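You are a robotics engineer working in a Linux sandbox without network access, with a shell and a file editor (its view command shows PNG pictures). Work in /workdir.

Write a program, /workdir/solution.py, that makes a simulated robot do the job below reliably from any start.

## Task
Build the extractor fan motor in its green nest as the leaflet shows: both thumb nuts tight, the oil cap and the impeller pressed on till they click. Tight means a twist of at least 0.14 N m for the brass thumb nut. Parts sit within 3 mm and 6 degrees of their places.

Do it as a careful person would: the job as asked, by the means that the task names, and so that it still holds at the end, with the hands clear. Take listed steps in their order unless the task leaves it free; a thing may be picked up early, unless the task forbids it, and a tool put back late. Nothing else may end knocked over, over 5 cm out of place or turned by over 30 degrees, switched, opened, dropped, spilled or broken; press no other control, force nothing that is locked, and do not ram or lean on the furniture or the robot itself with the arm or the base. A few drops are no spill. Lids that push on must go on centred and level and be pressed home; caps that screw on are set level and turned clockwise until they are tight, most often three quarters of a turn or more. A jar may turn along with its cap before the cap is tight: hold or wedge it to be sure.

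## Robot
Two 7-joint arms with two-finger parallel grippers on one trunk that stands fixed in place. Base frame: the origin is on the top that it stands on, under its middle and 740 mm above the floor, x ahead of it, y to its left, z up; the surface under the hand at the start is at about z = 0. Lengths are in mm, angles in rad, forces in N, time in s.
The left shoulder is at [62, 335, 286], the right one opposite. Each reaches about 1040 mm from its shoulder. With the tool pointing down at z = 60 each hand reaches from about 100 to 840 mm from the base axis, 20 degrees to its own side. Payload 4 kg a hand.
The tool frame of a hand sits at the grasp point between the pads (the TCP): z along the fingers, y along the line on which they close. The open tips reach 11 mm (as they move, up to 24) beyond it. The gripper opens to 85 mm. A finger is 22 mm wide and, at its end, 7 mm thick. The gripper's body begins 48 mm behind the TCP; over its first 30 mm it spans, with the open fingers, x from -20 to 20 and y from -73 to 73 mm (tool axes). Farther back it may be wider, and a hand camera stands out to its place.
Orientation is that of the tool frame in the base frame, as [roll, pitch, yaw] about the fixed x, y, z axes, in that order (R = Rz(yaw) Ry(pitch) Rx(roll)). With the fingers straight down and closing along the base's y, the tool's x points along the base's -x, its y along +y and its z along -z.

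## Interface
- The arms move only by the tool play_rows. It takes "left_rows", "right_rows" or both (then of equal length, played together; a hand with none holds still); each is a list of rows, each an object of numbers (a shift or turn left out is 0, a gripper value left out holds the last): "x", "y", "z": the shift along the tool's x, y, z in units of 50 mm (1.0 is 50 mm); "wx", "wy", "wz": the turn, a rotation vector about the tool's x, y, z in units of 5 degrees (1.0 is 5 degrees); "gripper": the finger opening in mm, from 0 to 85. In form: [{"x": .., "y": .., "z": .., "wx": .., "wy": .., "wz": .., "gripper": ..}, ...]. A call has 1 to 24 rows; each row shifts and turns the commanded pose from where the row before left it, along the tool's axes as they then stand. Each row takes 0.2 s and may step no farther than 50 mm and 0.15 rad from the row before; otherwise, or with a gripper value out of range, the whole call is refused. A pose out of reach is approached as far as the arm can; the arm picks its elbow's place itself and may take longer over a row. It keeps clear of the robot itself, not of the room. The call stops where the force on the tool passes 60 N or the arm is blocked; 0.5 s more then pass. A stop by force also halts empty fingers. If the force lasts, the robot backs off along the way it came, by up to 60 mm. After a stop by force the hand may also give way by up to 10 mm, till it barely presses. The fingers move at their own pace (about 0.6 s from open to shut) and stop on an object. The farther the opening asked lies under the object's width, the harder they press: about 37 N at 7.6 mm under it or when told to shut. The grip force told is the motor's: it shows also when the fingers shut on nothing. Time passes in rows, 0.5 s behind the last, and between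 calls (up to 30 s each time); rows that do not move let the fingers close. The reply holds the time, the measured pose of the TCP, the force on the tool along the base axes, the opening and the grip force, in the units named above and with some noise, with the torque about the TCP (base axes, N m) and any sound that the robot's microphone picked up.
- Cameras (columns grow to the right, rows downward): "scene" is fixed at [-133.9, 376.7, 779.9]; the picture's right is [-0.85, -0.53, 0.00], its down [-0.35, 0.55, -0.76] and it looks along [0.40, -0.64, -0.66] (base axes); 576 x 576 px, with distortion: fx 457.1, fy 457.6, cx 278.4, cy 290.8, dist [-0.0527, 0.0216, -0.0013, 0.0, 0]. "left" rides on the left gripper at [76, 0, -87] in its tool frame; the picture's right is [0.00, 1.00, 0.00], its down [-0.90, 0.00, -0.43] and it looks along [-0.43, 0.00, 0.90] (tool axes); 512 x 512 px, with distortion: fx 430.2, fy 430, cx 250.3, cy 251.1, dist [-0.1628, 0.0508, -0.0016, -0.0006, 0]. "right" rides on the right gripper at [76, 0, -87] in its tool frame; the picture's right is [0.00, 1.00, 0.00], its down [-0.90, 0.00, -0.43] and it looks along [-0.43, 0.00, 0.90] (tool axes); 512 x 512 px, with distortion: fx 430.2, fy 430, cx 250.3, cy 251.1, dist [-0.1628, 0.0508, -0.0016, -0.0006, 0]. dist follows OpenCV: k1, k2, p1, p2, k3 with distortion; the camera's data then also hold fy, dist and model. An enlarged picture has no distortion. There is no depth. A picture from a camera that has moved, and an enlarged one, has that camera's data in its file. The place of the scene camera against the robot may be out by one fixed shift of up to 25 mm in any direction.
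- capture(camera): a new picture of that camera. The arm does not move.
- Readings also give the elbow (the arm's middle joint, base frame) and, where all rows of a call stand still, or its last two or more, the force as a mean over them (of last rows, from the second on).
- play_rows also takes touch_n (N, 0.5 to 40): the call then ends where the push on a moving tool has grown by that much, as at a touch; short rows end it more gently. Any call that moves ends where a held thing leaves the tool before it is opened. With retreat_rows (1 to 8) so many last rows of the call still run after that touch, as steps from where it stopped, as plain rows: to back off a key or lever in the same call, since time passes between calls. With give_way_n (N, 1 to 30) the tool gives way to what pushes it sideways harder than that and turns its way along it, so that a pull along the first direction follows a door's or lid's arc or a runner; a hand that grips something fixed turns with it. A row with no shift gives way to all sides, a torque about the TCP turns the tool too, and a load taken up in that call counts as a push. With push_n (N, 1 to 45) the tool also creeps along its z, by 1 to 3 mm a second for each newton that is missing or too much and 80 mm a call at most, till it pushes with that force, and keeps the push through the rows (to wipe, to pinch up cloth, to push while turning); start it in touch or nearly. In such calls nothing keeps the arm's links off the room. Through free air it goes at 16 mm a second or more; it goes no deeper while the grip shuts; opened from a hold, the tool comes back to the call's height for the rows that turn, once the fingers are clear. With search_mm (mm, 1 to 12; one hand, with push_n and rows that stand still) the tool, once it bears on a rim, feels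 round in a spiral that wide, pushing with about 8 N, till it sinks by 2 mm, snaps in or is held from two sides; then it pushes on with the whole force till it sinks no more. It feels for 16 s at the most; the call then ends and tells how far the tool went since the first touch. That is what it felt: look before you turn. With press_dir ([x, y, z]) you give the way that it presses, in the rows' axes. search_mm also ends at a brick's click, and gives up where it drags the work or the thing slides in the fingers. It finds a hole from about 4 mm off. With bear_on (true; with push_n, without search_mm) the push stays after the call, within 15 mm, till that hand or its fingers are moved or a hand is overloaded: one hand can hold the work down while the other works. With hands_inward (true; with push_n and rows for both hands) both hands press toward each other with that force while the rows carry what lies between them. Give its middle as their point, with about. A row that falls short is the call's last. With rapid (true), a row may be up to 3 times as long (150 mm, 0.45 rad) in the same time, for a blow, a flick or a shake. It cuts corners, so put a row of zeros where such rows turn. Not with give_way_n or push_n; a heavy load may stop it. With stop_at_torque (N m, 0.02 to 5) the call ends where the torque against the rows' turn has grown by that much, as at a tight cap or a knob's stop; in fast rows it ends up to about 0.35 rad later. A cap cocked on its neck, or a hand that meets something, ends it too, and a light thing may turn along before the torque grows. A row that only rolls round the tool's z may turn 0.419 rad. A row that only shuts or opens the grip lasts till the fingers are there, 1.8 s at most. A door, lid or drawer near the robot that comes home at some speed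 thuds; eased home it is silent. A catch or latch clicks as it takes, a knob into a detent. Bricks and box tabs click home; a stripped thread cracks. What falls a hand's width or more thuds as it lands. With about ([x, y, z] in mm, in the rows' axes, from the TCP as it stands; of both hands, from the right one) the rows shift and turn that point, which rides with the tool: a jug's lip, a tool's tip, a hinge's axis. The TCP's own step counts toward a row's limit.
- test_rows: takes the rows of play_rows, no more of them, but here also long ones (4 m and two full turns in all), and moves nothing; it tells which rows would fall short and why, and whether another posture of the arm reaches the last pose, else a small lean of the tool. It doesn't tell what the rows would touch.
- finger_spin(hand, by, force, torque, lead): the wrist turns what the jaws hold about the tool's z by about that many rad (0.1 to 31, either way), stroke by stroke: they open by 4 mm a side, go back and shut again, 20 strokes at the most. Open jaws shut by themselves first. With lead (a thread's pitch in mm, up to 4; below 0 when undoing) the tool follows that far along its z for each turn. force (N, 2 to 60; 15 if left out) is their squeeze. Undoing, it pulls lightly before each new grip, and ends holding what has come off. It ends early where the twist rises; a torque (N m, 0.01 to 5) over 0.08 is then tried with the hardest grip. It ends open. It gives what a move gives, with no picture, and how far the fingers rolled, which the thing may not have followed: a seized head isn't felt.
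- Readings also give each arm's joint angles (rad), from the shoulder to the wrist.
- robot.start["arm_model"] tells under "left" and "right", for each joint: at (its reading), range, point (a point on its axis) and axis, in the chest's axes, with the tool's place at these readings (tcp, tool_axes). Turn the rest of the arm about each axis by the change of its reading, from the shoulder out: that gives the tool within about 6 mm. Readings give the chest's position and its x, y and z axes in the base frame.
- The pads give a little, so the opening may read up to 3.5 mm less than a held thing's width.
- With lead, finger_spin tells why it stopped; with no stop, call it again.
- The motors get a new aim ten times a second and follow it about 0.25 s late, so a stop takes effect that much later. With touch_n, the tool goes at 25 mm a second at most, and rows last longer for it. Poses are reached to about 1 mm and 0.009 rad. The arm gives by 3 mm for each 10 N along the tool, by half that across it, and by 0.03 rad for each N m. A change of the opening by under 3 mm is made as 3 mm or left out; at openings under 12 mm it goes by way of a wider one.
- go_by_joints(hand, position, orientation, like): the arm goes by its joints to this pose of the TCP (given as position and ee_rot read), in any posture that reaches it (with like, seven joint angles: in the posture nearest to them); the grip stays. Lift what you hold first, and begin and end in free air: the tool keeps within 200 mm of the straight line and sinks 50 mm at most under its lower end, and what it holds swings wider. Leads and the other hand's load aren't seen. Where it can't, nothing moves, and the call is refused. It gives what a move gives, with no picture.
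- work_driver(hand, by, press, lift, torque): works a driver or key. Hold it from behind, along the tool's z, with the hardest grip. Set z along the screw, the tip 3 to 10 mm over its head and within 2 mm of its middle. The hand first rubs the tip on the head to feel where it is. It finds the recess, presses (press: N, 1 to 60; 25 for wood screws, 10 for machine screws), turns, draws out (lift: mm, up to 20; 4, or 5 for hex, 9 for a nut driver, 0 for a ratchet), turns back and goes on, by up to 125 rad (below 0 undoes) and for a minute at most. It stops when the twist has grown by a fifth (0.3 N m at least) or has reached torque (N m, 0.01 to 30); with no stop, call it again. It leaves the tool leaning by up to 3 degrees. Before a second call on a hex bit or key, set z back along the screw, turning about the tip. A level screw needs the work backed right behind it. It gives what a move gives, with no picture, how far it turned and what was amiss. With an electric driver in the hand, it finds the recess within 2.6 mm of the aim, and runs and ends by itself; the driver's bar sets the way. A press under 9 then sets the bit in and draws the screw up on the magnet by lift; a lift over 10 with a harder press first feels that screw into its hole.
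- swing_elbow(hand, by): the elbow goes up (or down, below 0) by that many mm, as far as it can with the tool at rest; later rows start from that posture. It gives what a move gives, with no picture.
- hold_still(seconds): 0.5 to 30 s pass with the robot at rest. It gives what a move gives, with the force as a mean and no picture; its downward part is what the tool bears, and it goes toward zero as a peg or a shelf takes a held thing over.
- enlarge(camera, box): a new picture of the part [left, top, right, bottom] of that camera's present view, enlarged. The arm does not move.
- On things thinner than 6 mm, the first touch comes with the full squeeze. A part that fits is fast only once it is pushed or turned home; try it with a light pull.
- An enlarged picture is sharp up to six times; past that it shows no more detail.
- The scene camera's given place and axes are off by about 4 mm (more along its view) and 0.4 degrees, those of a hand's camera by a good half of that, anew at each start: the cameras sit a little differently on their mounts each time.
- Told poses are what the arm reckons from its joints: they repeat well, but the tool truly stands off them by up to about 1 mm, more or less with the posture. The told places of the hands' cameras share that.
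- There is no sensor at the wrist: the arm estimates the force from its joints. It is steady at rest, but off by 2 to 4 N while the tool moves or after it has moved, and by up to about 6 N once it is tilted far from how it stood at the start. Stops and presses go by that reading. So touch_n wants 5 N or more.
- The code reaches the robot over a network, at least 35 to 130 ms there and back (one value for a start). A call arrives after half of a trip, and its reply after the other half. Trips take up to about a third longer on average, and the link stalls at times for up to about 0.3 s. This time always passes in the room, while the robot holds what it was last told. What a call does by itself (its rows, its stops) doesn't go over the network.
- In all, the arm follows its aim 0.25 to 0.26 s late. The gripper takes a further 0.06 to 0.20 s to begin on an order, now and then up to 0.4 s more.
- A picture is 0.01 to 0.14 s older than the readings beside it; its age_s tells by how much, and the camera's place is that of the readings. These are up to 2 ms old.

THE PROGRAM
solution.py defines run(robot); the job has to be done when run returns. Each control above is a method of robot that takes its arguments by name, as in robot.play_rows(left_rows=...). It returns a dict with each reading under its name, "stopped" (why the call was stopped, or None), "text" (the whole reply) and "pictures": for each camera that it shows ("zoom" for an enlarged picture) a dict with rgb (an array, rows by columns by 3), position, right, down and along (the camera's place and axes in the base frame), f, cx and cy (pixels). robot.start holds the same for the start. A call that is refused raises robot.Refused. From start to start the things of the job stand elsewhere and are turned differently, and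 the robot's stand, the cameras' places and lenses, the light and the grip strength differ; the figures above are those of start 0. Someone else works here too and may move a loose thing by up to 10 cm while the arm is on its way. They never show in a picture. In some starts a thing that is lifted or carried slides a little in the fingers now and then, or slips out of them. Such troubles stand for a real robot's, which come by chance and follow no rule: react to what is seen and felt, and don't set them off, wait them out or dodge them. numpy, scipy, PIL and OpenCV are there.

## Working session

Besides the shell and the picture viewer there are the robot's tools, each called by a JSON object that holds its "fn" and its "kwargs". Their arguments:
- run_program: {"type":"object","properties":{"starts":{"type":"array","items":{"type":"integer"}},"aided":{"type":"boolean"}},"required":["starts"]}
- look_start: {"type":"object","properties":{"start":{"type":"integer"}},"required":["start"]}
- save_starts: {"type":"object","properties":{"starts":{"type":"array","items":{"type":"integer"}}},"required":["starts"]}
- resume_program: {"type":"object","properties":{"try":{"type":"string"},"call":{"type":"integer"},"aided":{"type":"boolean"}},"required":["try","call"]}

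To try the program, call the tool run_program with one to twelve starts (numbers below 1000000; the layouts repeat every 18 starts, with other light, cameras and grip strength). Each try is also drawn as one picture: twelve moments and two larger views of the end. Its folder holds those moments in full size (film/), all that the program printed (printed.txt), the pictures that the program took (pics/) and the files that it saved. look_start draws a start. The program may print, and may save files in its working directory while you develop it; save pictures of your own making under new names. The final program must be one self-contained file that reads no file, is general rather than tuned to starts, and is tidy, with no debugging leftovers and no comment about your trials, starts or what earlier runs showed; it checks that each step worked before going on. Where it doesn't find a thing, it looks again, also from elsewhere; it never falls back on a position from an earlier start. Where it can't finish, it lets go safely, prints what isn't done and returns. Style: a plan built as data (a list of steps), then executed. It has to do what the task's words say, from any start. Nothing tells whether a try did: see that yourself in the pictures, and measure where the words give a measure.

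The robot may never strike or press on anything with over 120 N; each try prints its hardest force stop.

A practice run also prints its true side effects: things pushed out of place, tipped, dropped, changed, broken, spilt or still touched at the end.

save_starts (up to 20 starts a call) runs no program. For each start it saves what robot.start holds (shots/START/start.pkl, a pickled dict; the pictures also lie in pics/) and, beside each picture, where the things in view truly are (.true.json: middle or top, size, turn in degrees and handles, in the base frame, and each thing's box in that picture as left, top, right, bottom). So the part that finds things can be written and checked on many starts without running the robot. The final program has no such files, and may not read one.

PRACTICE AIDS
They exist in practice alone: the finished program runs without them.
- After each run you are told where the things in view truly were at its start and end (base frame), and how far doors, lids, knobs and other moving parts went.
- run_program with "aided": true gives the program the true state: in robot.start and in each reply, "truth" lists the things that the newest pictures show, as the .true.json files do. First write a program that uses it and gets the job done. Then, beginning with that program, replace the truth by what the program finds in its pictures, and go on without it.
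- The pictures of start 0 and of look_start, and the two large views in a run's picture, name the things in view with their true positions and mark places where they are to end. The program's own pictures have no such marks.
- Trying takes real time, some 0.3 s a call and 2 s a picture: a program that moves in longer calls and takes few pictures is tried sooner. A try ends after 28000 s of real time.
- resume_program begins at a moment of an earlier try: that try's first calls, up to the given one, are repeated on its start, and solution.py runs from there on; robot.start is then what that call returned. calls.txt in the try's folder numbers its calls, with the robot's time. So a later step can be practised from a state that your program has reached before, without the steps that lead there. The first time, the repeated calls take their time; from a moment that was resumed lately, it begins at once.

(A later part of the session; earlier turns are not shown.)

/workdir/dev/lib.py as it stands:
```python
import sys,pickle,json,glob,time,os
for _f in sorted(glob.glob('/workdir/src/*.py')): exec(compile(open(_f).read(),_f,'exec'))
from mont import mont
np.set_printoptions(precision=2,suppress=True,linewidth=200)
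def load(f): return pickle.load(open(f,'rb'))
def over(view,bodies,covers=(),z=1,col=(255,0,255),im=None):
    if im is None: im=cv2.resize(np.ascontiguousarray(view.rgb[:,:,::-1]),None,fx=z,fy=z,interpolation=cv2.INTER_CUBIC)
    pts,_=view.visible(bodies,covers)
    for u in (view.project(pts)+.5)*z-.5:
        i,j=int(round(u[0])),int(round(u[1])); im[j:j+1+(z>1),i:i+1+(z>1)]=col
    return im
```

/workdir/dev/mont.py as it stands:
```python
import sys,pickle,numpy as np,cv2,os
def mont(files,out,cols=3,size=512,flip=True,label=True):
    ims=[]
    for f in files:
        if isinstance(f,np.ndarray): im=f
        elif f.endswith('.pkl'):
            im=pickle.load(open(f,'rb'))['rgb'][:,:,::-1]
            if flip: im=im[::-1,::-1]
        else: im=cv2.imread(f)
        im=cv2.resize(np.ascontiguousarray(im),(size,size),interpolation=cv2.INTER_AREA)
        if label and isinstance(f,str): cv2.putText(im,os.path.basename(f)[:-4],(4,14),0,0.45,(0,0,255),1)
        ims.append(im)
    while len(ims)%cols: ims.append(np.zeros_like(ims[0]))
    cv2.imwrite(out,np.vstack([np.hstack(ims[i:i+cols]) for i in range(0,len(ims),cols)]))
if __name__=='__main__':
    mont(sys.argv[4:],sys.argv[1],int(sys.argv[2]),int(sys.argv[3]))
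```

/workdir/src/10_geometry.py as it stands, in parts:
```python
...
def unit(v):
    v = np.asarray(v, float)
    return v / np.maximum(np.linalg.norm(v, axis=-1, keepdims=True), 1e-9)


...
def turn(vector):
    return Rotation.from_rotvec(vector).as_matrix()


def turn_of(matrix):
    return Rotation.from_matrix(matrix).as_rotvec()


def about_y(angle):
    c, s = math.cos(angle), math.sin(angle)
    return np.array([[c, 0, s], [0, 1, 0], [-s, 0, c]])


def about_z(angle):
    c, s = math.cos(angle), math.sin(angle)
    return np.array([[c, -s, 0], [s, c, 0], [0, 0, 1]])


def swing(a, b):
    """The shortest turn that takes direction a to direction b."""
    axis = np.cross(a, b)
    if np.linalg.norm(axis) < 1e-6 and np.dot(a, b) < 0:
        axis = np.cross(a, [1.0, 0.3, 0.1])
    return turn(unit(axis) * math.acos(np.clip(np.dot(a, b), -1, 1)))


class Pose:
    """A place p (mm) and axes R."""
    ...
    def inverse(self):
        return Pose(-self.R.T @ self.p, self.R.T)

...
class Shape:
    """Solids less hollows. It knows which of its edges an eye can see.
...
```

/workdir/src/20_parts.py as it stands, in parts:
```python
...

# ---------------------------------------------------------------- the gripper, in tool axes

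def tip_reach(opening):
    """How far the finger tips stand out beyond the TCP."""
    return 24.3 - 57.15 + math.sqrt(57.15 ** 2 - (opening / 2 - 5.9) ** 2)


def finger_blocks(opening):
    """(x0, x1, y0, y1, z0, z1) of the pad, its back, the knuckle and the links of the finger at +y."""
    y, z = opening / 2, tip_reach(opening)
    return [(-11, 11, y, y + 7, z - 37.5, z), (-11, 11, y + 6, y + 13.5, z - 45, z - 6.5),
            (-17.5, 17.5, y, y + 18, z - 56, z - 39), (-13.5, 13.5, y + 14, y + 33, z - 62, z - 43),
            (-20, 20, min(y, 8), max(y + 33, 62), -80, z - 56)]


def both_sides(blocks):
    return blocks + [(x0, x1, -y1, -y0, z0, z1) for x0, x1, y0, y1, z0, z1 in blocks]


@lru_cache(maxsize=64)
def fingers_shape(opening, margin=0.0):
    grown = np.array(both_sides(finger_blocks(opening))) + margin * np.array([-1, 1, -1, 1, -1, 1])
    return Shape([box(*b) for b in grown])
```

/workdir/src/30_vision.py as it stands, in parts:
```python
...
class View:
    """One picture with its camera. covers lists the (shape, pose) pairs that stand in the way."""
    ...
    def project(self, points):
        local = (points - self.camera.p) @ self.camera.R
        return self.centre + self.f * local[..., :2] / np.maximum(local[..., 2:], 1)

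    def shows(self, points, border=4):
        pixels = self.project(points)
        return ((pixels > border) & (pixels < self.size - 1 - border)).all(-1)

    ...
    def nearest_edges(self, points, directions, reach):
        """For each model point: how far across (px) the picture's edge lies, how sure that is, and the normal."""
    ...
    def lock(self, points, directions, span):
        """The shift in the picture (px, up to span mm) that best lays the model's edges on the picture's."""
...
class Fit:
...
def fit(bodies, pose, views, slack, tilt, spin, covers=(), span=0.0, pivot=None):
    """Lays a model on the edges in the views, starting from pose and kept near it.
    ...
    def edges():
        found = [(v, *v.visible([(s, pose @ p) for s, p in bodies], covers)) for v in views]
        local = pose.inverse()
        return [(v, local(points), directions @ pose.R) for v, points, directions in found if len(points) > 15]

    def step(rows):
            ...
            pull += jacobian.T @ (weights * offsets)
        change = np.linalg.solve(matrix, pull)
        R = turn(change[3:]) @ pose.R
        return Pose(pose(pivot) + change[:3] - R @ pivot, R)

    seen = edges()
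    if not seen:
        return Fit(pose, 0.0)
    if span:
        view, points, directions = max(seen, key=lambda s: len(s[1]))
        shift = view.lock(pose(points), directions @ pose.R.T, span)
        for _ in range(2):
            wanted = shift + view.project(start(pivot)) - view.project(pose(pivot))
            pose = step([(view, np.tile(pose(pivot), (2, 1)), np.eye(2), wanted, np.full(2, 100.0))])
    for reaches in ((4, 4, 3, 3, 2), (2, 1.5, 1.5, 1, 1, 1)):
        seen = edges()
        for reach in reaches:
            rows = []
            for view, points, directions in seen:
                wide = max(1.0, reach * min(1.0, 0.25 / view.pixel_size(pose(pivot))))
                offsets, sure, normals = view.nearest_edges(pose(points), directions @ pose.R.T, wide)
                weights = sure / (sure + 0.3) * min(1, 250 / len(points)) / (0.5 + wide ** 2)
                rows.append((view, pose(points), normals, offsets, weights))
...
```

```bash
cd /workdir/dev; cat > t2.py <<'E'
from lib import *
ims=[]
for n in ['fin85_0','fin85_1','lfin85_0','lfin85_1']:
    d=load(f'/workdir/runs/008_start0/{n}.pkl')
    ims.append(np.ascontiguousarray((255*(d['rgb']/255.)**.6).astype(np.uint8)[:,:,::-1]))
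    print(d['f'],d['cx'],d['cy'],d['w'])
mont(ims,'/workdir/tmp/m.png',2,600)
E
python3 t2.py; ls ../start0/pics; cat ../shots/0/pics/000_scene.true.json | head -c 2500
```

```text
1088.6 690.5 -16.9 85.1
1071.9 -205.0 -14.6 85.1
1088.6 690.5 -16.9 85.1
1071.9 -205.0 -14.6 85.1
000_left.json
000_left.png
000_right.json
000_right.png
000_scene.json
000_scene.png
{"time_s": 0.0, "things": [{"name": "studded bracket", "centre": [230.0, 68.0, 36.0], "size": [80.0, 18.0, 71.0], "yaw": 180.0, "tilt": 0, "foot_top_z": [0.0, 71.0], "box": [185, 415, 226, 461]}, {"name": "bronze bush", "centre": [345.0, 81.0, 9.0], "size": [17.0, 17.0, 17.0], "yaw": 72.0, "tilt": 0, "foot_top_z": [0.0, 17.0], "box": [148, 414, 158, 425]}, {"name": "stator core", "centre": [280.0, -47.0, 8.0], "size": [78.0, 65.0, 16.0], "yaw": -59.0, "tilt": 0, "foot_top_z": [0.0, 16.0], "box": [202, 371, 239, 409]}, {"name": "field coil", "centre": [50.0, -160.0, 17.0], "size": [53.0, 38.0, 34.0], "yaw": 110.0, "tilt": 0, "foot_top_z": [0.0, 34.0], "box": [337, 383, 360, 412]}, {"name": "small cage rotor", "centre": [499.0, -333.0, 48.0], "size": [28.0, 28.0, 95.0], "yaw": -114.0, "tilt": 0, "foot_top_z": [0.0, 95.0], "box": [215, 250, 226, 280]}, {"name": "shaft spacer", "centre": [344.0, -300.0, 5.0], "size": [11.0, 11.0, 10.0], "yaw": 107.0, "tilt": 0, "foot_top_z": [0.0, 10.0], "box": [261, 305, 266, 311]}, {"name": "bridge bracket", "centre": [170.0, -193.0, 14.0], "size": [79.0, 23.0, 27.0], "yaw": 86.0, "tilt": 0, "foot_top_z": [0.0, 27.0], "box": [292, 349, 317, 380]}, {"name": "bronze bush", "centre": [178.0, -66.0, 9.0], "size": [17.0, 17.0, 17.0], "yaw": 2.0, "tilt": 0, "foot_top_z": [0.0, 17.0], "box": [264, 399, 273, 410]}, {"name": "felt oil ring", "centre": [380.0, -34.0, 4.0], "size": [17.0, 17.0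, 8.0], "yaw": 169.0, "tilt": 0, "foot_top_z": [0.0, 8.0], "box": [175, 370, 184, 379]}, {"name": "brass thumb nut", "centre": [267.0, -268.0, 10.0], "size": [19.0, 19.0, 20.0], "yaw": 167.0, "tilt": 0, "foot_top_z": [0.0, 20.0], "box": [279, 320, 289, 330]}, {"name": "brass thumb nut", "centre": [432.0, -258.0, 10.0], "size": [19.0, 19.0, 20.0], "yaw": 49.0, "tilt": 0, "foot_top_z": [0.0, 20.0], "box": [220, 297, 229, 307]}, {"name": "oil cap", "centre": [236.0, -223.0, 10.0], "size": [24.0, 24.0, 19.0], "yaw": -115.0, "tilt": 0, "foot_top_z": [0.0, 19.0], "box": [279, 336, 290, 350]}, {"name": "impeller", "centre": [464.0, 6.0, 12.0], "size": [81.0, 84.0, 24.0], "yaw": -167.0, "tilt": 0, "foot_top_z": [0.0, 24.0], "box": [116, 354, 155, 385]}, {"name": "extractor motor leaflet", "centre": [642.0, -124.0, 133.0], "size": [420.0, 193.0, 265.0], "yaw": -93.0, "tilt": 0, "foot_top_z": [0.0, 265.0], "box": [-12, 168, 210, 370]}, {"name": "rotor block", "centre": [470.0, -105.0, 10.0], "size": [50.0, 50.0, 20.0], "yaw": -90.0, "tilt": 0, "foot_top_z":
```

View /workdir/tmp/m.png

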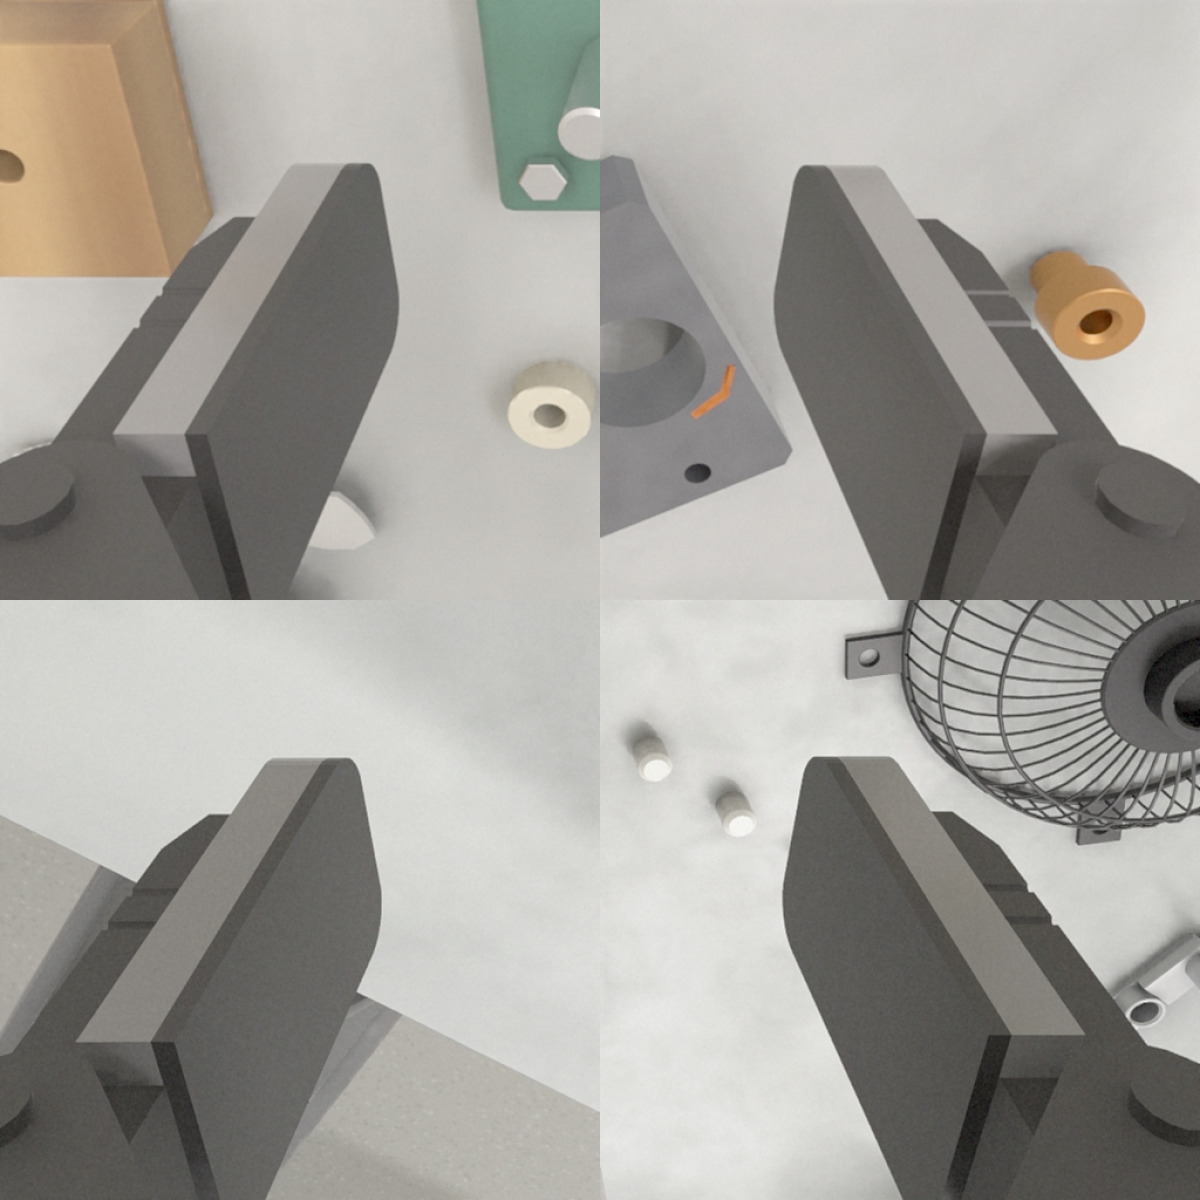

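View /workdir/start0/pics/000_scene.png

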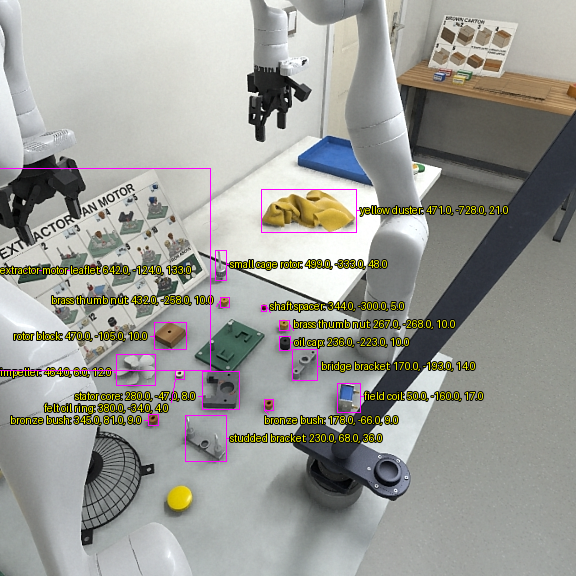

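```bash
cd /workdir/dev; cat > t3.py <<'E'
from lib import *
from scipy.optimize import least_squares
def lines(P,w):
    y0,y1,y2,zt,zr,xn,xf=P; out=[]
    for s in (-1,1):
        a,b,c=s*(w/2+y0),s*(w/2+y1),s*(w/2+y2)
        out+=[((xn,c,zr+1),(xn,c,zt-5)),((xn,b,zr+1),(xn,b,zt-5)),((xn,b+s*.5,zr),(xn,c-s*.5,zr)),
              ((xf,a,zt-5),(xf,a,zr+4)),((xf+4,a,zt),(xn-4,a,zt)),((xn-1,b,zr),(xn-4,b,zr))]
    return out
def samp(P,w):
    L=lines(P,w); out=[]
    for a,b in L:
        a,b=np.array(a),np.array(b); t=np.linspace(0,1,25 if np.linalg.norm(b-a)>10 else 8)[:,None]
        out.append(np.hstack([a+t*(b-a),np.tile(unit(b-a),(len(t),1))]))
    return np.vstack(out)
P0=np.array([0,1.3,7.5,11.04,-26.46,11,-11.])
for side,names,m0 in (('right',['fin85_0','fin85_1'],[-.49,.07,-5.49,-.04,-.2,-.2]),('left',['lfin85_0','lfin85_1'],[-0.15,2.44,-2.38,-.32,.22,.17])):
  for free in ([1,2],[1,2,4],[0,1,2,4]):
    D=[load(f'/workdir/runs/008_start0/{n}.pkl') for n in names]
    m=np.array(m0,float); P=P0.copy()
    def mk(d,m): return View(d,Pose(m[:3],turn(m[3:]/100)))
    for reach in (6,4,3,2,2,1.5,1.5,1.5):
        obs=[]
        for d in D:
            v=mk(d,m); T=Pose(*d['tool']); S=samp(P,d['w']); pts=T(S[:,:3]); dr=S[:,3:]@T.R.T
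            k=v.shows(pts); off,sure,n=v.nearest_edges(pts[k],dr[k],reach)
            obs.append((d,T,k,v.project(pts[k])+off[:,None]*n,n,sure))
        def res(x):
            Q=P.copy(); Q[free]=x[6:]; r=[]
            for d,T,k,px,n,sure in obs:
                v=mk(d,x[:6]); r.append(((v.project(T(samp(Q,d['w'])[k,:3]))-px)*n).sum(1)*sure)
            return np.concatenate(r)
        s=least_squares(res,np.r_[m,P[free]],loss='soft_l1',f_scale=.5); m=s.x[:6]; P[free]=s.x[6:]
    print(side,'bundle',np.array(m0),'pads',m,P,'rms',np.sqrt(np.mean(s.fun**2)).round(2))
  if side=='right': ims=[]
  for d in D:
        v=mk(d,m); T=Pose(*d['tool']); im=cv2.resize((255*(d['rgb']/255.)**.6).astype(np.uint8)[:,:,::-1].copy(),None,fx=2,fy=2)
        for u in (v.project(T(samp(P,d['w'])[:,:3]))+.5)*2-.5: cv2.circle(im,tuple(int(round(a)) for a in u),1,(0,0,255),-1)
        ims.append(im)
mont(ims,'/workdir/tmp/m.png',2,600)
E
python3 t3.py
```

```text
right bundle [-0.49  0.07 -5.49 -0.04 -0.2  -0.2 ] pads [ 0.41  1.37 -6.4   0.25 -0.2  -0.16] [  0.     1.46   6.51  11.04 -26.46  11.   -11.  ] rms 0.15
right bundle [-0.49  0.07 -5.49 -0.04 -0.2  -0.2 ] pads [ 0.43  1.35 -6.39  0.24 -0.21 -0.16] [  0.     1.46   6.52  11.04 -26.43  11.   -11.  ] rms 0.15
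right bundle [-0.49  0.07 -5.49 -0.04 -0.2  -0.2 ] pads [ 0.56 25.26 83.28  0.38 -0.2  -0.21] [-28.83 -38.26 -37.6   11.04 -16.12  11.   -11.  ] rms 0.09
left bundle [-0.15  2.44 -2.38 -0.32  0.22  0.17] pads [-0.22  3.56 -3.   -0.35  0.11  0.31] [  0.     1.46   6.48  11.04 -26.46  11.   -11.  ] rms 0.14
left bundle [-0.15  2.44 -2.38 -0.32  0.22  0.17] pads [-0.22  3.44 -2.96 -0.43  0.11  0.31] [  0.     1.48   6.5   11.04 -26.38  11.   -11.  ] rms 0.13
left bundle [-0.15  2.44 -2.38 -0.32  0.22  0.17] pads [ -0.31  -3.36 -27.75  -0.48   0.15   0.3 ] [  8.24  12.91  19.24  11.04 -29.44  11.   -11.  ] rms 0.11
```

```bash
cd /workdir/dev; cat > t4.py <<'E'
from lib import *
from scipy.optimize import least_squares
def lines(P,w,zt):
    y0,y1,y2,L,xn=P; xf=-xn; zr=zt-L; out=[]
    for s in (-1,1):
        a,b,c=s*(w/2+y0),s*(w/2+y1),s*(w/2+y2)
        out+=[((xn,c,zr+1),(xn,c,zt-5)),((xn,b,zr+1),(xn,b,zt-5)),((xn,b+s*.5,zr),(xn,c-s*.5,zr)),
              ((xf,a,zt-5),(xf,a,zr+4)),((xf+4,a,zt),(xn-4,a,zt)),((xn-1,b,zr),(xn-4,b,zr))]
    return out
def samp(P,w,zt):
    out=[]
    for k,(a,b) in enumerate(lines(P,w,zt)):
        a,b=np.array(a),np.array(b); t=np.linspace(0,1,25 if k%6 in(0,1,3,4) else 8)[:,None]
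        out.append(np.hstack([a+t*(b-a),np.tile(unit(b-a),(len(t),1))]))
    return np.vstack(out)
D=[load(f'/workdir/runs/008_start0/{n}.pkl') for n in ['fin85_0','fin85_1','fin45_0','fin20_0']]
print([d['w'] for d in D])
for free in ([1,2,3],[0,1,2,3],[0,1,2,3,4]):
    m=np.array([0.41,1.37,-6.4,0.25,-0.2,-0.16]); P=np.array([0,1.46,6.5,37.5,11.]); Z=np.array([tip_reach(d['w']) for d in D[2:]])
    def mk(d,m): return View(d,Pose(m[:3],turn(m[3:]/100)))
    for reach in (6,4,3,2,2,1.5,1.5,1.5):
        obs=[]
        for d,zt in zip(D,[11.04,11.04,*Z]):
            v=mk(d,m); T=Pose(*d['tool']); S=samp(P,d['w'],zt); pts=T(S[:,:3]); dr=S[:,3:]@T.R.T
            k=v.shows(pts); off,sure,n=v.nearest_edges(pts[k],dr[k],reach)
            obs.append((d,T,k,v.project(pts[k])+off[:,None]*n,n,sure))
        def res(x):
            Q=P.copy(); Q[free]=x[8:]; r=[]
            for (d,T,k,px,n,sure),zt in zip(obs,[11.04,11.04,*x[6:8]]):
                v=mk(d,x[:6]); r.append(((v.project(T(samp(Q,d['w'],zt)[k,:3]))-px)*n).sum(1)*sure)
            return np.concatenate(r)
        s=least_squares(res,np.r_[m,Z,P[free]],loss='soft_l1',f_scale=.5); m=s.x[:6]; Z=s.x[6:8]; P[free]=s.x[8:]
    print('pads',m,P,Z,[round(tip_reach(d['w']),2) for d in D[2:]],'rms',np.sqrt(np.mean(s.fun**2)).round(2))
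E
python3 t4.py
```

```text
[85.1, 85.1, 45.1, 19.9]
pads [ 0.4   0.63 -6.31 -0.23 -0.18 -0.17] [ 0.    1.64  6.72 37.12 11.  ] [21.89 24.25] [21.82, 24.16] rms 0.46
pads [ 0.44  1.26 -7.12  0.32 -0.21 -0.14] [ 0.21  1.75  6.86 37.59 11.  ] [22.06 24.4 ] [21.82, 24.16] rms 0.16
pads [ 0.44  1.27 -7.1   0.34 -0.21 -0.14] [ 0.21  1.76  6.87 37.56 10.98] [22.06 24.41] [21.82, 24.16] rms 0.16
```

```bash
cd /workdir/dev; cat > t5.py <<'E'
from lib import *
ims=[]
for s in range(18):
    d=load(f'/workdir/shots/{s}/start.pkl'); ims.append(np.ascontiguousarray(d['pictures']['scene']['rgb'][150:,:426,::-1]))
mont(ims,'/workdir/tmp/m.png',6,300)
print(d.keys()); print({k:v for k,v in d['pictures']['scene'].items() if k!='rgb'}); print(d['arm_model'])
E
python3 t5.py
```

```text
dict_keys(['stopped', 'text', 't', 'left_position', 'left_ee_rot', 'left_ft_force', 'left_ft_torque', 'left_grip_width', 'left_gripper_force', 'left_joint angles', 'left_elbow', 'right_position', 'right_ee_rot', 'right_ft_force', 'right_ft_torque', 'right_grip_width', 'right_gripper_force', 'right_joint angles', 'right_elbow', 'chest position', 'chest axes', 'pictures', 'arm_model'])
{'position': array([-182.2,  253.5,  666.8]), 'right': array([-0.65, -0.76,  0.  ]), 'down': array([-0.45,  0.39, -0.81]), 'along': array([ 0.61, -0.53, -0.59]), 'f': 682.3, 'cx': 278.4, 'cy': 290.8, 'fy': 683.0, 'dist': array([-0.05,  0.02, -0.  ,  0.  ,  0.  ]), 'model': 'radial', 'age_s': 0.098}
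{'left': {'at': [0.89082, 0.45117, -0.0007, 1.14651, 0.00035, 1.54462, 2.24938], 'range': [[-3.05433, 3.05433], [-2.19911, 2.19911], [-3.05433, 3.05433], [0.03491, 2.53073], [-3.05433, 3.05433], [-2.04204, 2.04204], [-3.05433, 3.05433]], 'point': [[60.0, 330.0, -128.3], [64.2, 333.4, 0.0], [126.8, 266.1, 189.4], [179.5, 190.8, 378.7], [305.5, 24.7, 373.1], [371.9, -57.8, 370.3], [371.7, -57.9, 202.8]], 'axis': [[0.0, 0.0, -1.0], [0.7776, 0.6288, 0.0], [0.2741, -0.339, 0.9], [0.778, 0.6283, -0.0003], [0.6281, -0.7777, -0.0268], [0.778, 0.6283, 0.0001], [-0.0002, 0.0005, -1.0]], 'slides': [False, False, False, False, False, False, False], 'tcp': [371.7, -57.8, 60.8], 'tool_axes': [[-1.0, -0.0007, 0.0003], [-0.0007, 1.0, 0.0005], [-0.0002, 0.0005, -1.0]]}, 'right': {'at': [0.04451, 0.35605, 0.70546, 1.47952, -0.23143, 1.39173, -2.46667], 'range': [[-3.05433, 3.05433], [-2.19911, 2.19911], [-3.05433, 3.05433], [0.03491, 2.53073], [-3.05433, 3.05433], [-2.04204, 2.04204], [-3.05433, 3.05433]], 'point': [[60.0, -330.0, -128.3], [60.2, -335.4, 0.0], [133.8, -338.5, 197.2], [210.7, -330.2, 393.0], [374.9, -452.8, 354.3], [456.6, -517.5, 335.3], [456.6, -517.3, 167.9]], 'axis': [[0.0, 0.0, 1.0], [-0.0444, 0.999, 0.0], [-0.3482, -0.0155, -0.9373], [0.5733, 0.7875, -0.226], [-0.7703, 0.6121, 0.1788], [0.6221, 0.783, -0.0003], [0.0008, -0.0002, 1.0]], 'slides': [False, False, False, False, False, False, False], 'tcp': [456.5, -517.3, 25.8], 'tool_axes': [[-1.0, -0.0035, 0.0008], [-0.0035, 1.0, 0.0002], [-0.0008, 0.0002, -1.0]]}}
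```

View /workdir/tmp/m.png

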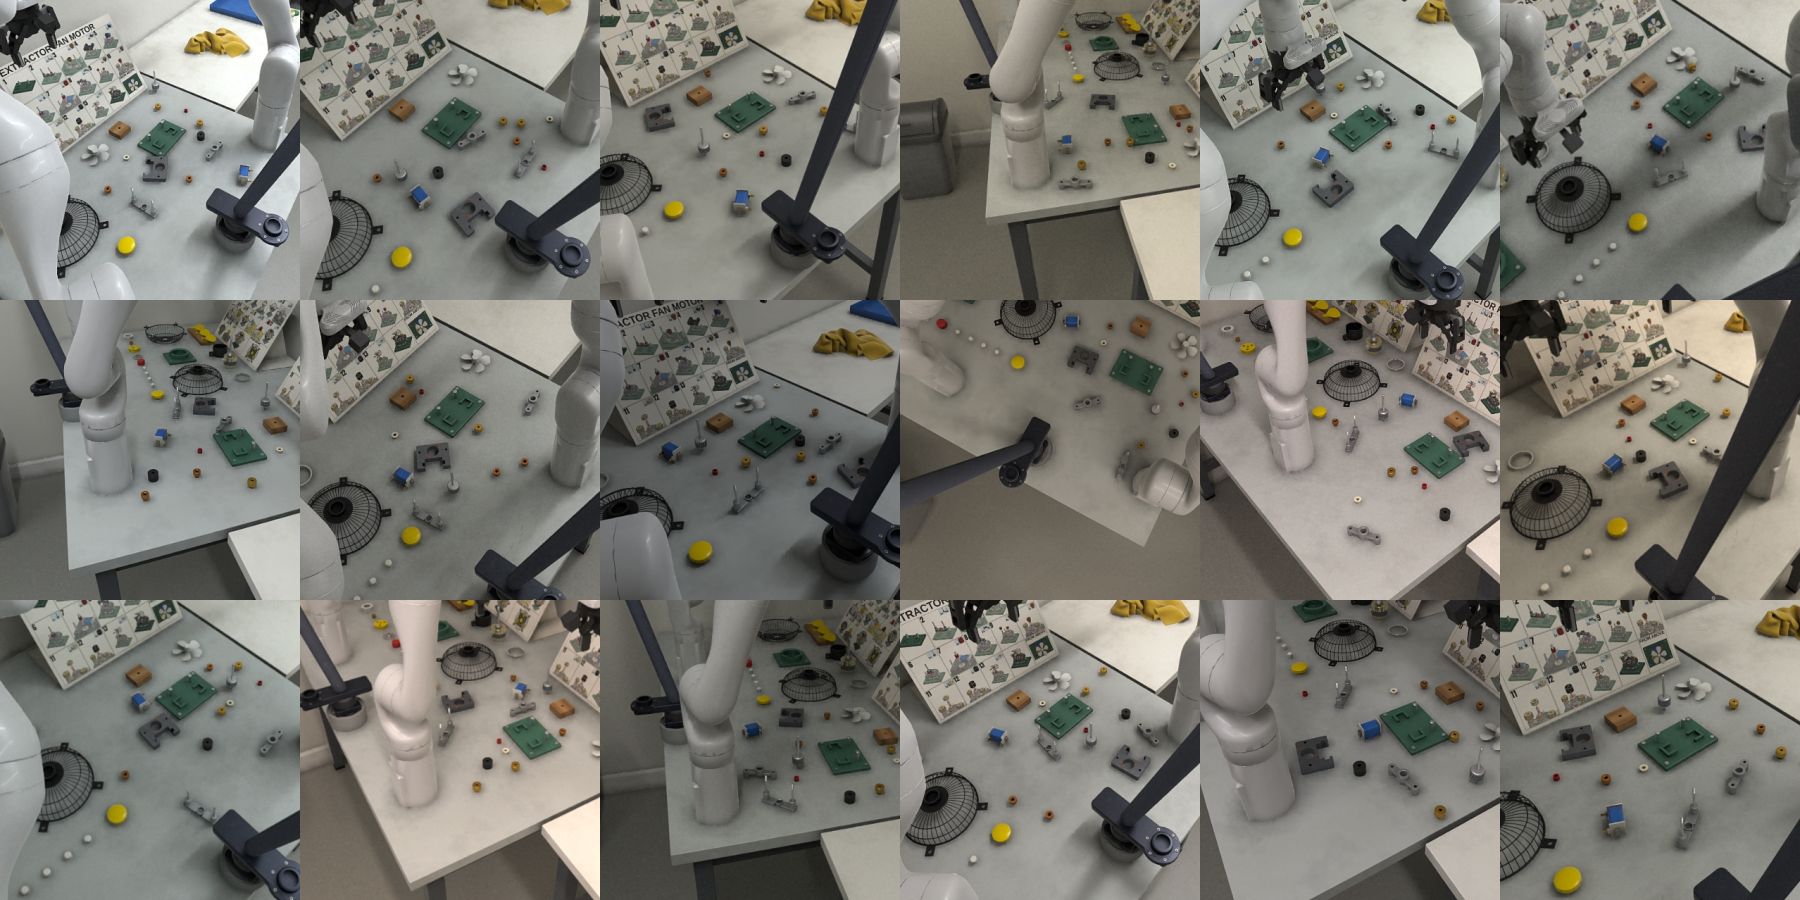

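```bash
cd /workdir; python3 - <<'E'
import re
p='src/20_parts.py'; s=open(p).read()
i=s.index('# ---------------------------------------------------------------- the gripper')
s=s[:i]+'''# ---------------------------------------------------------------- the gripper, in tool axes
# Blocks are (x0, x1, y0, y1, z0, z1).

BODY = [(-20, 20, -45, 45, -78, -48), (-53, 100, -40, 40, -120, -76), (-48, 86, -48, 48, -175, -120),
        (-50, 50, -60, 60, -360, -175)]


def tip_reach(opening):
    """How far the finger tips stand out beyond the TCP."""
    return 24.3 - 57.15 + math.sqrt(57.15 ** 2 - (opening / 2 - 5.9) ** 2)


def finger_blocks(narrow, wide):
    """The room that the pads, their backs, the knuckles and the links take between two openings."""
    a, b, far, near = narrow / 2, wide / 2, tip_reach(narrow), tip_reach(wide)
    one = [(-11, 11, a, b + 7, near - 37.5, far), (-8, 8, a + 6, b + 13.5, near - 45, far - 6.5),
           (-17.5, 17.5, a, b + 18, near - 56, far - 39), (-13.5, 13.5, a + 14, b + 33, near - 62, far - 43),
           (-20, 20, min(a, 8), max(b + 33, 62), -80, far - 56)]
    return one + [(x0, x1, -y1, -y0, z0, z1) for x0, x1, y0, y1, z0, z1 in one]


@lru_cache(maxsize=32)
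def fingers_shape(opening):
    grown = np.array(finger_blocks(opening, opening)) + 0.5 * np.array([-1, 1, -1, 1, -1, 1])
    return Shape([box(*block) for block in grown])


def pads_shape(opening):
    """The edges of the two pads that the hand's own camera sees."""
    tip, lines = tip_reach(opening), []
    for side in (-1, 1):
        face, seam, back = (side * (opening / 2 + d) for d in (0.2, 1.75, 6.87))
        root = tip - 37.55
        lines += [((11, back, root + 1), (11, back, tip - 5)), ((11, seam, root + 1), (11, seam, tip - 5)),
                  ((11, seam, root), (11, back, root)), ((10, seam, root), (7, seam, root)),
                  ((-11, face, tip - 5), (-11, face, root + 4)), ((-7, face, tip), (7, face, tip))]
    return Shape([], lines=lines, pitch=0.6)
'''
open(p,'w').write(s)
p='src/30_vision.py'; s=open(p).read()
old=s[s.index("    if span:\n        view, points"):s.index("    for reaches in")]
new='''    if span:
        marks = [(v, points.mean(0), v.lock(pose(points), directions @ pose.R.T, span)) for v, points, directions in seen]
        for _ in range(3):
            pose = step([(view, np.tile(pose(mark), (2, 1)), np.eye(2),
                          shift + view.project(start(mark)) - view.project(pose(mark)), np.ones(2))
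                         for view, mark, shift in marks])
'''
s=s.replace(old,new)
open(p,'w').write(s)
E
cat > src/40_arm.py <<'E'


# ---------------------------------------------------------------- an arm

FINGERS_DOWN = np.diag([1.0, -1.0, -1.0])
UPPER_ARM, FOREARM, HAND = 420.8, 314.3, 309.5
OPEN = 85.0


class Trouble(Exception):
    """Something went otherwise than planned."""


class Arm:
    """Moves one arm and takes the pictures of its camera. tool is its measured pose, aim the commanded one."""

    def __init__(self, robot, side):
        self.robot, self.side, start = robot, side, robot.start
        self.outward = 1 if side == 'left' else -1
        self.shoulder = np.add(start['chest position'], [*start['arm_model'][side]['point'][0][:2], 0])
        self.read(start)
        self.aim, self.mount = self.tool, Pose()
        self.lens = View(start['pictures'][side])
        self.lens.camera = self.tool.inverse() @ self.lens.camera

    def read(self, reply):
        position, angles, self.width, self.joints, self.force, self.torque = (
            reply[f'{self.side}_{name}']
            for name in ('position', 'ee_rot', 'grip_width', 'joint angles', 'ft_force', 'ft_torque'))
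        self.tool = Pose(position, Rotation.from_euler('xyz', angles).as_matrix())
        return reply

    def call(self, control, **arguments):
        """Runs one of the robot's own routines with this hand."""
        reply = self.read(getattr(self.robot, control)(hand=self.side, **arguments))
        self.aim = self.tool
        return reply

    def play(self, rows, **options):
        return self.read(self.robot.play_rows(**{f'{self.side}_rows': rows}, **options))

    def follow(self, poses, stride=48.0, twist=0.145, **options):
        """Goes through the poses in straight lines, by stride mm and twist rad a row at most."""
        rows, at = [], self.aim
        for pose in poses:
            shift, rotation = pose.p - at.p, turn_of(at.R.T @ pose.R)
            n = max(1, math.ceil(np.linalg.norm(shift) / stride), math.ceil(np.linalg.norm(rotation) / twist))
            for k in range(n):
                steps = [*(shift @ at.R @ turn(rotation * k / n) / 50), *(np.degrees(rotation) / 5)]
                rows.append({name: float(step / n) for name, step in zip(('x', 'y', 'z', 'wx', 'wy', 'wz'), steps)})
            at = pose
        for first in range(0, len(rows), 24):
            reply = self.play(rows[first:first + 24], **options)
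            if reply['stopped']:
                break
        off = self.tool.p - at.p
        trust = 1.0 if reply['stopped'] or np.linalg.norm(off) > 0.9 else 0.4
        self.aim = Pose(at.p + trust * off, at.R @ turn(trust * turn_of(at.R.T @ self.tool.R)))
        return reply

    def go(self, *poses, **options):
        """A move through free air, which has to arrive."""
        reply = self.follow(poses, **options)
        if reply['stopped']:
            raise Trouble(f'the {self.side} arm was stopped: {reply["stopped"]}')
        miss = self.tool.inverse() @ poses[-1]
        if np.linalg.norm(miss.p) > 4 or np.linalg.norm(turn_of(miss.R)) > 0.04:
            raise Trouble(f'the {self.side} arm fell short of its aim')

    def set_fingers(self, opening):
        return self.play([{'gripper': float(np.clip(opening, 0, OPEN))}])

    def posture(self, tool):
        """Bearing and distance of the wrist from the shoulder, height of the TCP, lean (two) and spin of the tool."""
        wrist = tool.p - HAND * tool.R[:, 2] - self.shoulder
        bearing = math.atan2(wrist[1], wrist[0])
        axes = about_z(-bearing) @ tool.R
        lean = swing(-UP, axes[:, 2])
        across = lean.T @ axes[:, 0]
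        return np.array([bearing, math.hypot(*wrist[:2]), tool.p[2], *turn_of(lean)[:2], math.atan2(across[1], across[0])])

    def tool_at(self, bearing, distance, height, lean_x=0.0, lean_y=0.0, spin=0.0):
        axes = about_z(bearing) @ turn([lean_x, lean_y, 0]) @ about_z(spin) @ FINGERS_DOWN
        x, y, _ = self.shoulder + distance * about_z(bearing)[:, 0] + HAND * axes[:, 2]
        return Pose((x, y, height), axes)

    def reaches(self, tool):
        """Whether the arm gets there with its elbow up and its joints clear of their stops."""
        bearing, distance, height, _, _, spin = self.posture(tool)
        rise = height - HAND * tool.R[2, 2] - self.shoulder[2]
        fold = (distance ** 2 + rise ** 2 - UPPER_ARM ** 2 - FOREARM ** 2) / (2 * UPPER_ARM * FOREARM)
        if not -0.795 < fold < 0.9 or abs(bearing) > 1.9 or abs(spin) > 2.6:
            return False
        elbow = math.acos(fold)
        pitch = math.atan2(distance, rise) + math.atan2(UPPER_ARM * math.sin(elbow), FOREARM + UPPER_ARM * fold)
        along = tool.R[:, 2] @ about_z(bearing) @ about_y(pitch)
        return along[2] > math.cos(1.9) and along[0] > -0.1

    def route(self, goal, height):
        """Poses from the present one to the goal: up to the height, round the shoulder, and down."""
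        a, b = self.posture(self.aim), self.posture(goal)
        a[5] += 2 * math.pi * round((-self.outward * self.joints[6] - a[5]) / (2 * math.pi))
        a[2], b[2] = max(a[2], height), max(b[2], height)
        fine = [self.tool_at(*(a + (b - a) * share)) for share in np.linspace(0, 1, 21)]
        rows = max(max(np.linalg.norm(q.p - p.p) / 47, np.linalg.norm(turn_of(p.R.T @ q.R)) / 0.14)
                   for p, q in zip(fine, fine[1:])) * 20
        return [self.tool_at(*(a + (b - a) * share)) for share in np.linspace(0, 1, math.ceil(rows) + 1)]

    def raise_elbow(self):
        if abs(self.joints[2]) > 0.4:
            self.call('swing_elbow', by=200.0)

    def picture(self, box):
        picture = self.robot.enlarge(camera=self.side, box=[int(edge) for edge in box])['pictures']['zoom']
        return View(picture, self.mount, [(fingers_shape(round(self.width, 1)), self.tool)])

    def look_at(self, points, border=8):
        """An enlarged picture that takes in the points."""
        pixels = self.lens.project((self.tool @ self.lens.camera @ self.mount @ self.lens.camera.inverse()).inverse()(points))
        low, high, full = pixels.min(0), pixels.max(0), self.lens.size[0]
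        size = np.clip((high - low).max() + 2 * border, full / 5, full)
        corner = np.clip((low + high - size) / 2, 0, full - size)
        return self.picture([*corner, *(corner + size)])

    def calibrate(self):
        """Finds how the camera really sits, from where it sees the open pads."""
        pads = pads_shape(self.width)
        views = [self.look_at(self.tool(pads.edges[side * pads.edges[:, 1] > 0, :3]), 20) for side in (-1, 1)]
        for view in views:
            view.covers = []
        camera = views[0].camera
        seen = fit(pads, self.tool, views, slack=5.0, tilt=0.006, spin=0.006, span=9.0, pivot=self.lens.camera.p)
        if seen.score < 0.5:
            raise Trouble(f'the {self.side} camera does not show its fingers clearly')
        self.mount = self.mount @ camera.inverse() @ self.tool @ seen.pose.inverse() @ camera
        return seen.score
E
cat > dev/mk.sh <<'E'
#!/bin/bash
# mk.sh extra.py : builds solution.py from src plus a development main
cd /workdir; cat src/*.py ${@/#/dev/} > solution.py; python3 -m py_compile solution.py && wc -l solution.py
E
chmod +x dev/mk.sh
cat > dev/e7.py <<'E'

import pickle, time
np.set_printoptions(precision=2, suppress=True, linewidth=200)
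def keep(name, view, **more):
    pickle.dump(dict(rgb=view.rgb, p=view.camera.p, R=view.camera.R, f=view.f, c=view.centre, **more), open(name+'.pkl','wb'))
def run(robot):
    L, R = Arm(robot,'left'), Arm(robot,'right')
    truth = {}
    def tr(rep):
        for t in rep.get('truth') or []: truth[(t['name'],round(t['centre'][0]/8),round(t['centre'][1]/8))]=t
    tr(robot.start)
    t0=time.time()
    L.go(*L.route(L.tool_at(0.8,330,350),350))
    block=[t for t in truth.values() if t['name']=='rotor block'][0]['centre']
    nest=np.array([block[0]-144,block[1]-51,0.])
    n=0
    for dx,dy in [(-160,-200),(110,-200),(110,30),(110,260),(-160,260),(-160,30)]:
        d=nest+[dx,dy,0]-R.shoulder
        g=R.tool_at(np.clip(math.atan2(d[1],d[0]),-1.5,1.1),np.clip(math.hypot(*d[:2])+35,300,620),345)
        print(dx,dy,g.p,R.reaches(g))
        try: R.go(*R.route(g,345))
        except Trouble as e: print(e,R.tool.p)
        if n==0:
            for a in (L,R):
                s=a.calibrate(); print(a.side,s,a.mount.p,turn_of(a.mount.R)*100)
        print(R.joints); R.raise_elbow()
        for b in ([0,10,300,310],[212,10,512,310]):
            keep(f'sv{n}',R.picture(b),tool=(R.tool.p,R.tool.R),w=R.width); n+=1
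    print(time.time()-t0)
E
dev/mk.sh e7.py
```

```text
680 solution.py
```

{"fn": "run_program", "kwargs": {"starts": [0,5], "aided": true}}

```text
start 0: the program ran to its end; ended at 28 s after 25 calls; force stops 0; side effects: none; picture: runs/009_start0/film.png
truly, at the start (base frame, mm): studded bracket middle [230.0, 68.0, 36.0], turned 180.0 degrees; bronze bush middle [345.0, 81.0, 9.0], turned 72.0 degrees; stator core middle [280.0, -47.0, 8.0], turned -59.0 degrees; field coil middle [50.0, -160.0, 17.0], turned 110.0 degrees; small cage rotor middle [499.0, -333.0, 48.0], turned -114.0 degrees; shaft spacer middle [344.0, -300.0, 5.0], turned 107.0 degrees; bridge bracket middle [170.0, -193.0, 14.0], turned 86.0 degrees; bronze bush middle [178.0, -66.0, 9.0], turned 2.0 degrees; felt oil ring middle [380.0, -34.0, 4.0], turned 169.0 degrees; brass thumb nut middle [267.0, -268.0, 10.0], turned 167.0 degrees; brass thumb nut middle [432.0, -258.0, 10.0], turned 49.0 degrees; oil cap middle [236.0, -223.0, 10.0], turned -115.0 degrees; impeller middle [464.0, 6.0, 12.0], turned -167.0 degrees; extractor motor leaflet middle [642.0, -124.0, 133.0], turned -93.0 degrees; rotor block middle [470.0, -105.0, 10.0], turned -90.0 degrees; yellow duster middle [471.0, -728.0, 21.0], its own corners [[562.0, -643.0, 1.0], [478.0, -707.0, 2.0], [534.0, -849.0, 1.0], [363.0, -685.0, 1.0]], 25% lying open
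truly, at the end (base frame, mm): studded bracket middle [230.0, 68.0, 36.0], turned 180.0 degrees; bronze bush middle [345.0, 81.0, 9.0], turned 72.0 degrees; stator core middle [280.0, -47.0, 8.0], turned -59.0 degrees; field coil middle [50.0, -160.0, 17.0], turned 110.0 degrees; small cage rotor middle [499.0, -333.0, 48.0], turned -114.0 degrees; shaft spacer middle [344.0, -300.0, 5.0], turned 107.0 degrees; bridge bracket middle [170.0, -193.0, 14.0], turned 86.0 degrees; bronze bush middle [178.0, -66.0, 9.0], turned 2.0 degrees; felt oil ring middle [380.0, -34.0, 4.0], turned 169.0 degrees; brass thumb nut middle [267.0, -268.0, 10.0], turned 167.0 degrees; brass thumb nut middle [432.0, -258.0, 10.0], turned 49.0 degrees; oil cap middle [236.0, -223.0, 10.0], turned -115.0 degrees; impeller middle [464.0, 6.0, 12.0], turned -167.0 degrees; centre cap middle [200.0, 170.0, 10.0], turned -90.0 degrees; rotor block middle [470.0, -105.0, 10.0], turned -90.0 degrees
-160 -200 [ 351.34 -401.24  345.  ] True
left 0.9376863108069932 [-1.9   4.05 -3.66] [-0.15  0.59  0.13]
right 0.7505129689468419 [-0.63  0.82 -5.36] [-0.12  0.16  0.69]
[0.175, -0.04, 0.403, 1.777, 0.014, 1.401, -0.01]
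110 -200 [ 470.92 -358.4   345.  ] True
[0.195, 0.239, 0.356, 1.473, -0.086, 1.443, 0.098]
110 30 [ 466.76 -109.31  345.  ] True
[0.588, 0.367, 0.143, 1.285, -0.051, 1.501, 0.047]
110 260 [458.92 130.45 345.  ] True
[0.862, 0.813, 0.03, 0.501, -0.023, 1.831, 0.012]
-160 260 [278.48  99.35 345.  ] True
[1.084, 0.407, -0.023, 1.223, 0.012, 1.51, -0.007]
-160 30 [198.27 -63.92 345.  ] True
[1.03, -0.019, -0.054, 1.756, -0.005, 1.405, 0.009]
30.064860105514526

start 5: the program crashed; ended at 8 s after 2 calls; force stops 0; side effects: none; picture: runs/009_start5/film.png
truly, at the start (base frame, mm): studded bracket middle [277.0, -209.0, 36.0], turned 66.0 degrees; bronze bush middle [485.0, -297.0, 9.0], turned 93.0 degrees; stator core middle [201.0, -428.0, 8.0], turned -131.0 degrees; field coil middle [355.0, -246.0, 17.0], turned 9.0 degrees; small cage rotor middle [340.0, -510.0, 48.0], turned -70.0 degrees; shaft spacer middle [417.0, -277.0, 5.0], turned -59.0 degrees; bridge bracket middle [332.0, -569.0, 14.0], turned 10.0 degrees; bronze bush middle [286.0, -350.0, 9.0], turned -16.0 degrees; felt oil ring middle [189.0, -577.0, 4.0], turned -129.0 degrees; brass thumb nut middle [465.0, -482.0, 10.0], turned -21.0 degrees; brass thumb nut middle [100.0, -572.0, 10.0], turned 144.0 degrees; oil cap middle [107.0, -470.0, 10.0], turned 80.0 degrees; impeller middle [513.0, -495.0, 12.0], turned -91.0 degrees; domed wire guard middle [405.0, -23.0, 30.0], turned -90.0 degrees; push-on retainer middle [250.0, -6.0, 8.0], turned -90.0 degrees; centre cap middle [250.0, -80.0, 10.0], turned -90.0 degrees
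truly, at the end (base frame, mm): studded bracket middle [277.0, -209.0, 36.0], turned 66.0 degrees; bronze bush middle [485.0, -297.0, 9.0], turned 93.0 degrees; stator core middle [201.0, -428.0, 8.0], turned -131.0 degrees; field coil middle [355.0, -246.0, 17.0], turned 9.0 degrees; small cage rotor middle [340.0, -510.0, 48.0], turned -70.0 degrees; shaft spacer middle [417.0, -277.0, 5.0], turned -59.0 degrees; bridge bracket middle [332.0, -569.0, 14.0], turned 10.0 degrees; bronze bush middle [286.0, -350.0, 9.0], turned -16.0 degrees; felt oil ring middle [189.0, -577.0, 4.0], turned -129.0 degrees; brass thumb nut middle [465.0, -482.0, 10.0], turned -21.0 degrees; brass thumb nut middle [100.0, -572.0, 10.0], turned 144.0 degrees; oil cap middle [107.0, -470.0, 10.0], turned 80.0 degrees; impeller middle [513.0, -495.0, 12.0], turned -91.0 degrees
Traceback (most recent call last):
  File "solution.py", line 664, in run
    L.go(*L.route(L.tool_at(0.8,330,350),350))
    ~~~~^^^^^^^^^^^^^^^^^^^^^^^^^^^^^^^^^^^^^^
  File "solution.py", line 583, in go
    raise Trouble(f'the {self.side} arm fell short of its aim')
<run_path>.Trouble: the left arm fell short of its aim
```

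```bash
cd /workdir; ls runs/009_start0 runs/009_start0/pics; cat runs/009_start0/calls.txt | cut -c1-200 | head -12; cat runs/009_start0/pics/*zoom.json | head -c 700; echo; cat runs/009_start5/calls.txt | cut -c1-600; python3 -c "
import pickle
d=pickle.load(open('shots/5/start.pkl','rb')); print(d['text'][:900])"
```

```text
runs/009_start0:
calls.txt
film
film.png
pics
printed.txt
solution.py
sv0.pkl
sv1.pkl
sv10.pkl
sv11.pkl
sv2.pkl
sv3.pkl
sv4.pkl
sv5.pkl
sv6.pkl
sv7.pkl
sv8.pkl
sv9.pkl

runs/009_start0/pics:
000_left.json
000_left.png
000_right.json
000_right.png
000_scene.json
000_scene.png
006_zoom.json
006_zoom.png
007_zoom.json
007_zoom.png
008_zoom.json
008_zoom.png
009_zoom.json
009_zoom.png
011_zoom.json
011_zoom.png
012_zoom.json
012_zoom.png
014_zoom.json
014_zoom.png
015_zoom.json
015_zoom.png
018_zoom.json
018_zoom.png
019_zoom.json
019_zoom.png
021_zoom.json
021_zoom.png
022_zoom.json
022_zoom.png
025_zoom.json
025_zoom.png
026_zoom.json
026_zoom.png
028_zoom.json
028_zoom.png
029_zoom.json
029_zoom.png
1 5.4 s play_rows
2 7.2 s play_rows
3 12.4 s play_rows
4 12.5 s enlarge
5 12.6 s enlarge
6 12.8 s enlarge
7 12.9 s enlarge
8 13.8 s swing_elbow
9 13.9 s enlarge
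10 14.1 s enlarge
11 16.2 s play_rows
12 16.4 s enlarge
{"position": [343.8, 620.4, 435.3], "right": [0.7179, -0.6962, -0.0032], "down": [-0.6287, -0.6502, 0.4267], "along": [-0.2991, -0.3042, -0.9044], "f": 973.2, "cx": 631.3, "cy": -111.5, "age_s": 0.029}{"position": [343.8, 620.4, 435.3], "right": [0.7179, -0.6962, -0.0032], "down": [-0.6287, -0.6502, 0.4266], "along": [-0.299, -0.3042, -0.9045], "f": 961.0, "cx": -143.3, "cy": -108.7, "age_s": 0.025}{"position": [425.1, -420.1, 431.2], "right": [-0.2374, -0.9714, -0.0038], "down": [-0.8778, 0.2128, 0.4292], "along": [-0.4161, 0.1052, -0.9032], "f": 983.8, "cx": 637.4, "cy": -112.7, "age_s": 0.033}{"position": [425.1, -420.2, 431.2], "right": [-0.2377, -0.9714, -0.0039], "down": [-0.8777, 0.21
1 5.5 s play_rows
2 7.5 s play_rows
t: 0.0
left_position: [375.5, -21.8, 259.9]
left_ee_rot: [-3.142, 0.0, -3.14]
left_ft_force: [0.0, 0.0, 0.0]
left_ft_torque: [0.0, 0.0, 0.0]
left_grip_width: 85.2
left_gripper_force: 0.0
left_joint angles: [0.756, 0.433, -0.122, 1.461, 0.054, 1.251, 2.257]
left_elbow: [191.9, 212.9, 667.9]
right_position: [171.9, -662.0, 341.3]
right_ee_rot: [-3.142, 0.002, -3.14]
right_ft_force: [0.0, 0.0, 0.0]
right_ft_torque: [0.0, 0.0, 0.0]
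right_grip_width: 85.2
right_gripper_force: 0.1
right_joint angles: [-0.564, 0.101, 0.775, 1.667, -0.073, 1.401, -1.794]
right_elbow: [96.1, -360.9, 704.0]
chest position: [0.0, -0.2, 285.9]
chest axes: [[1.0, 0.0004, 0.0], [-0.0004, 1.0, 0.0], [0.0, 0.0, 1.0]]
```

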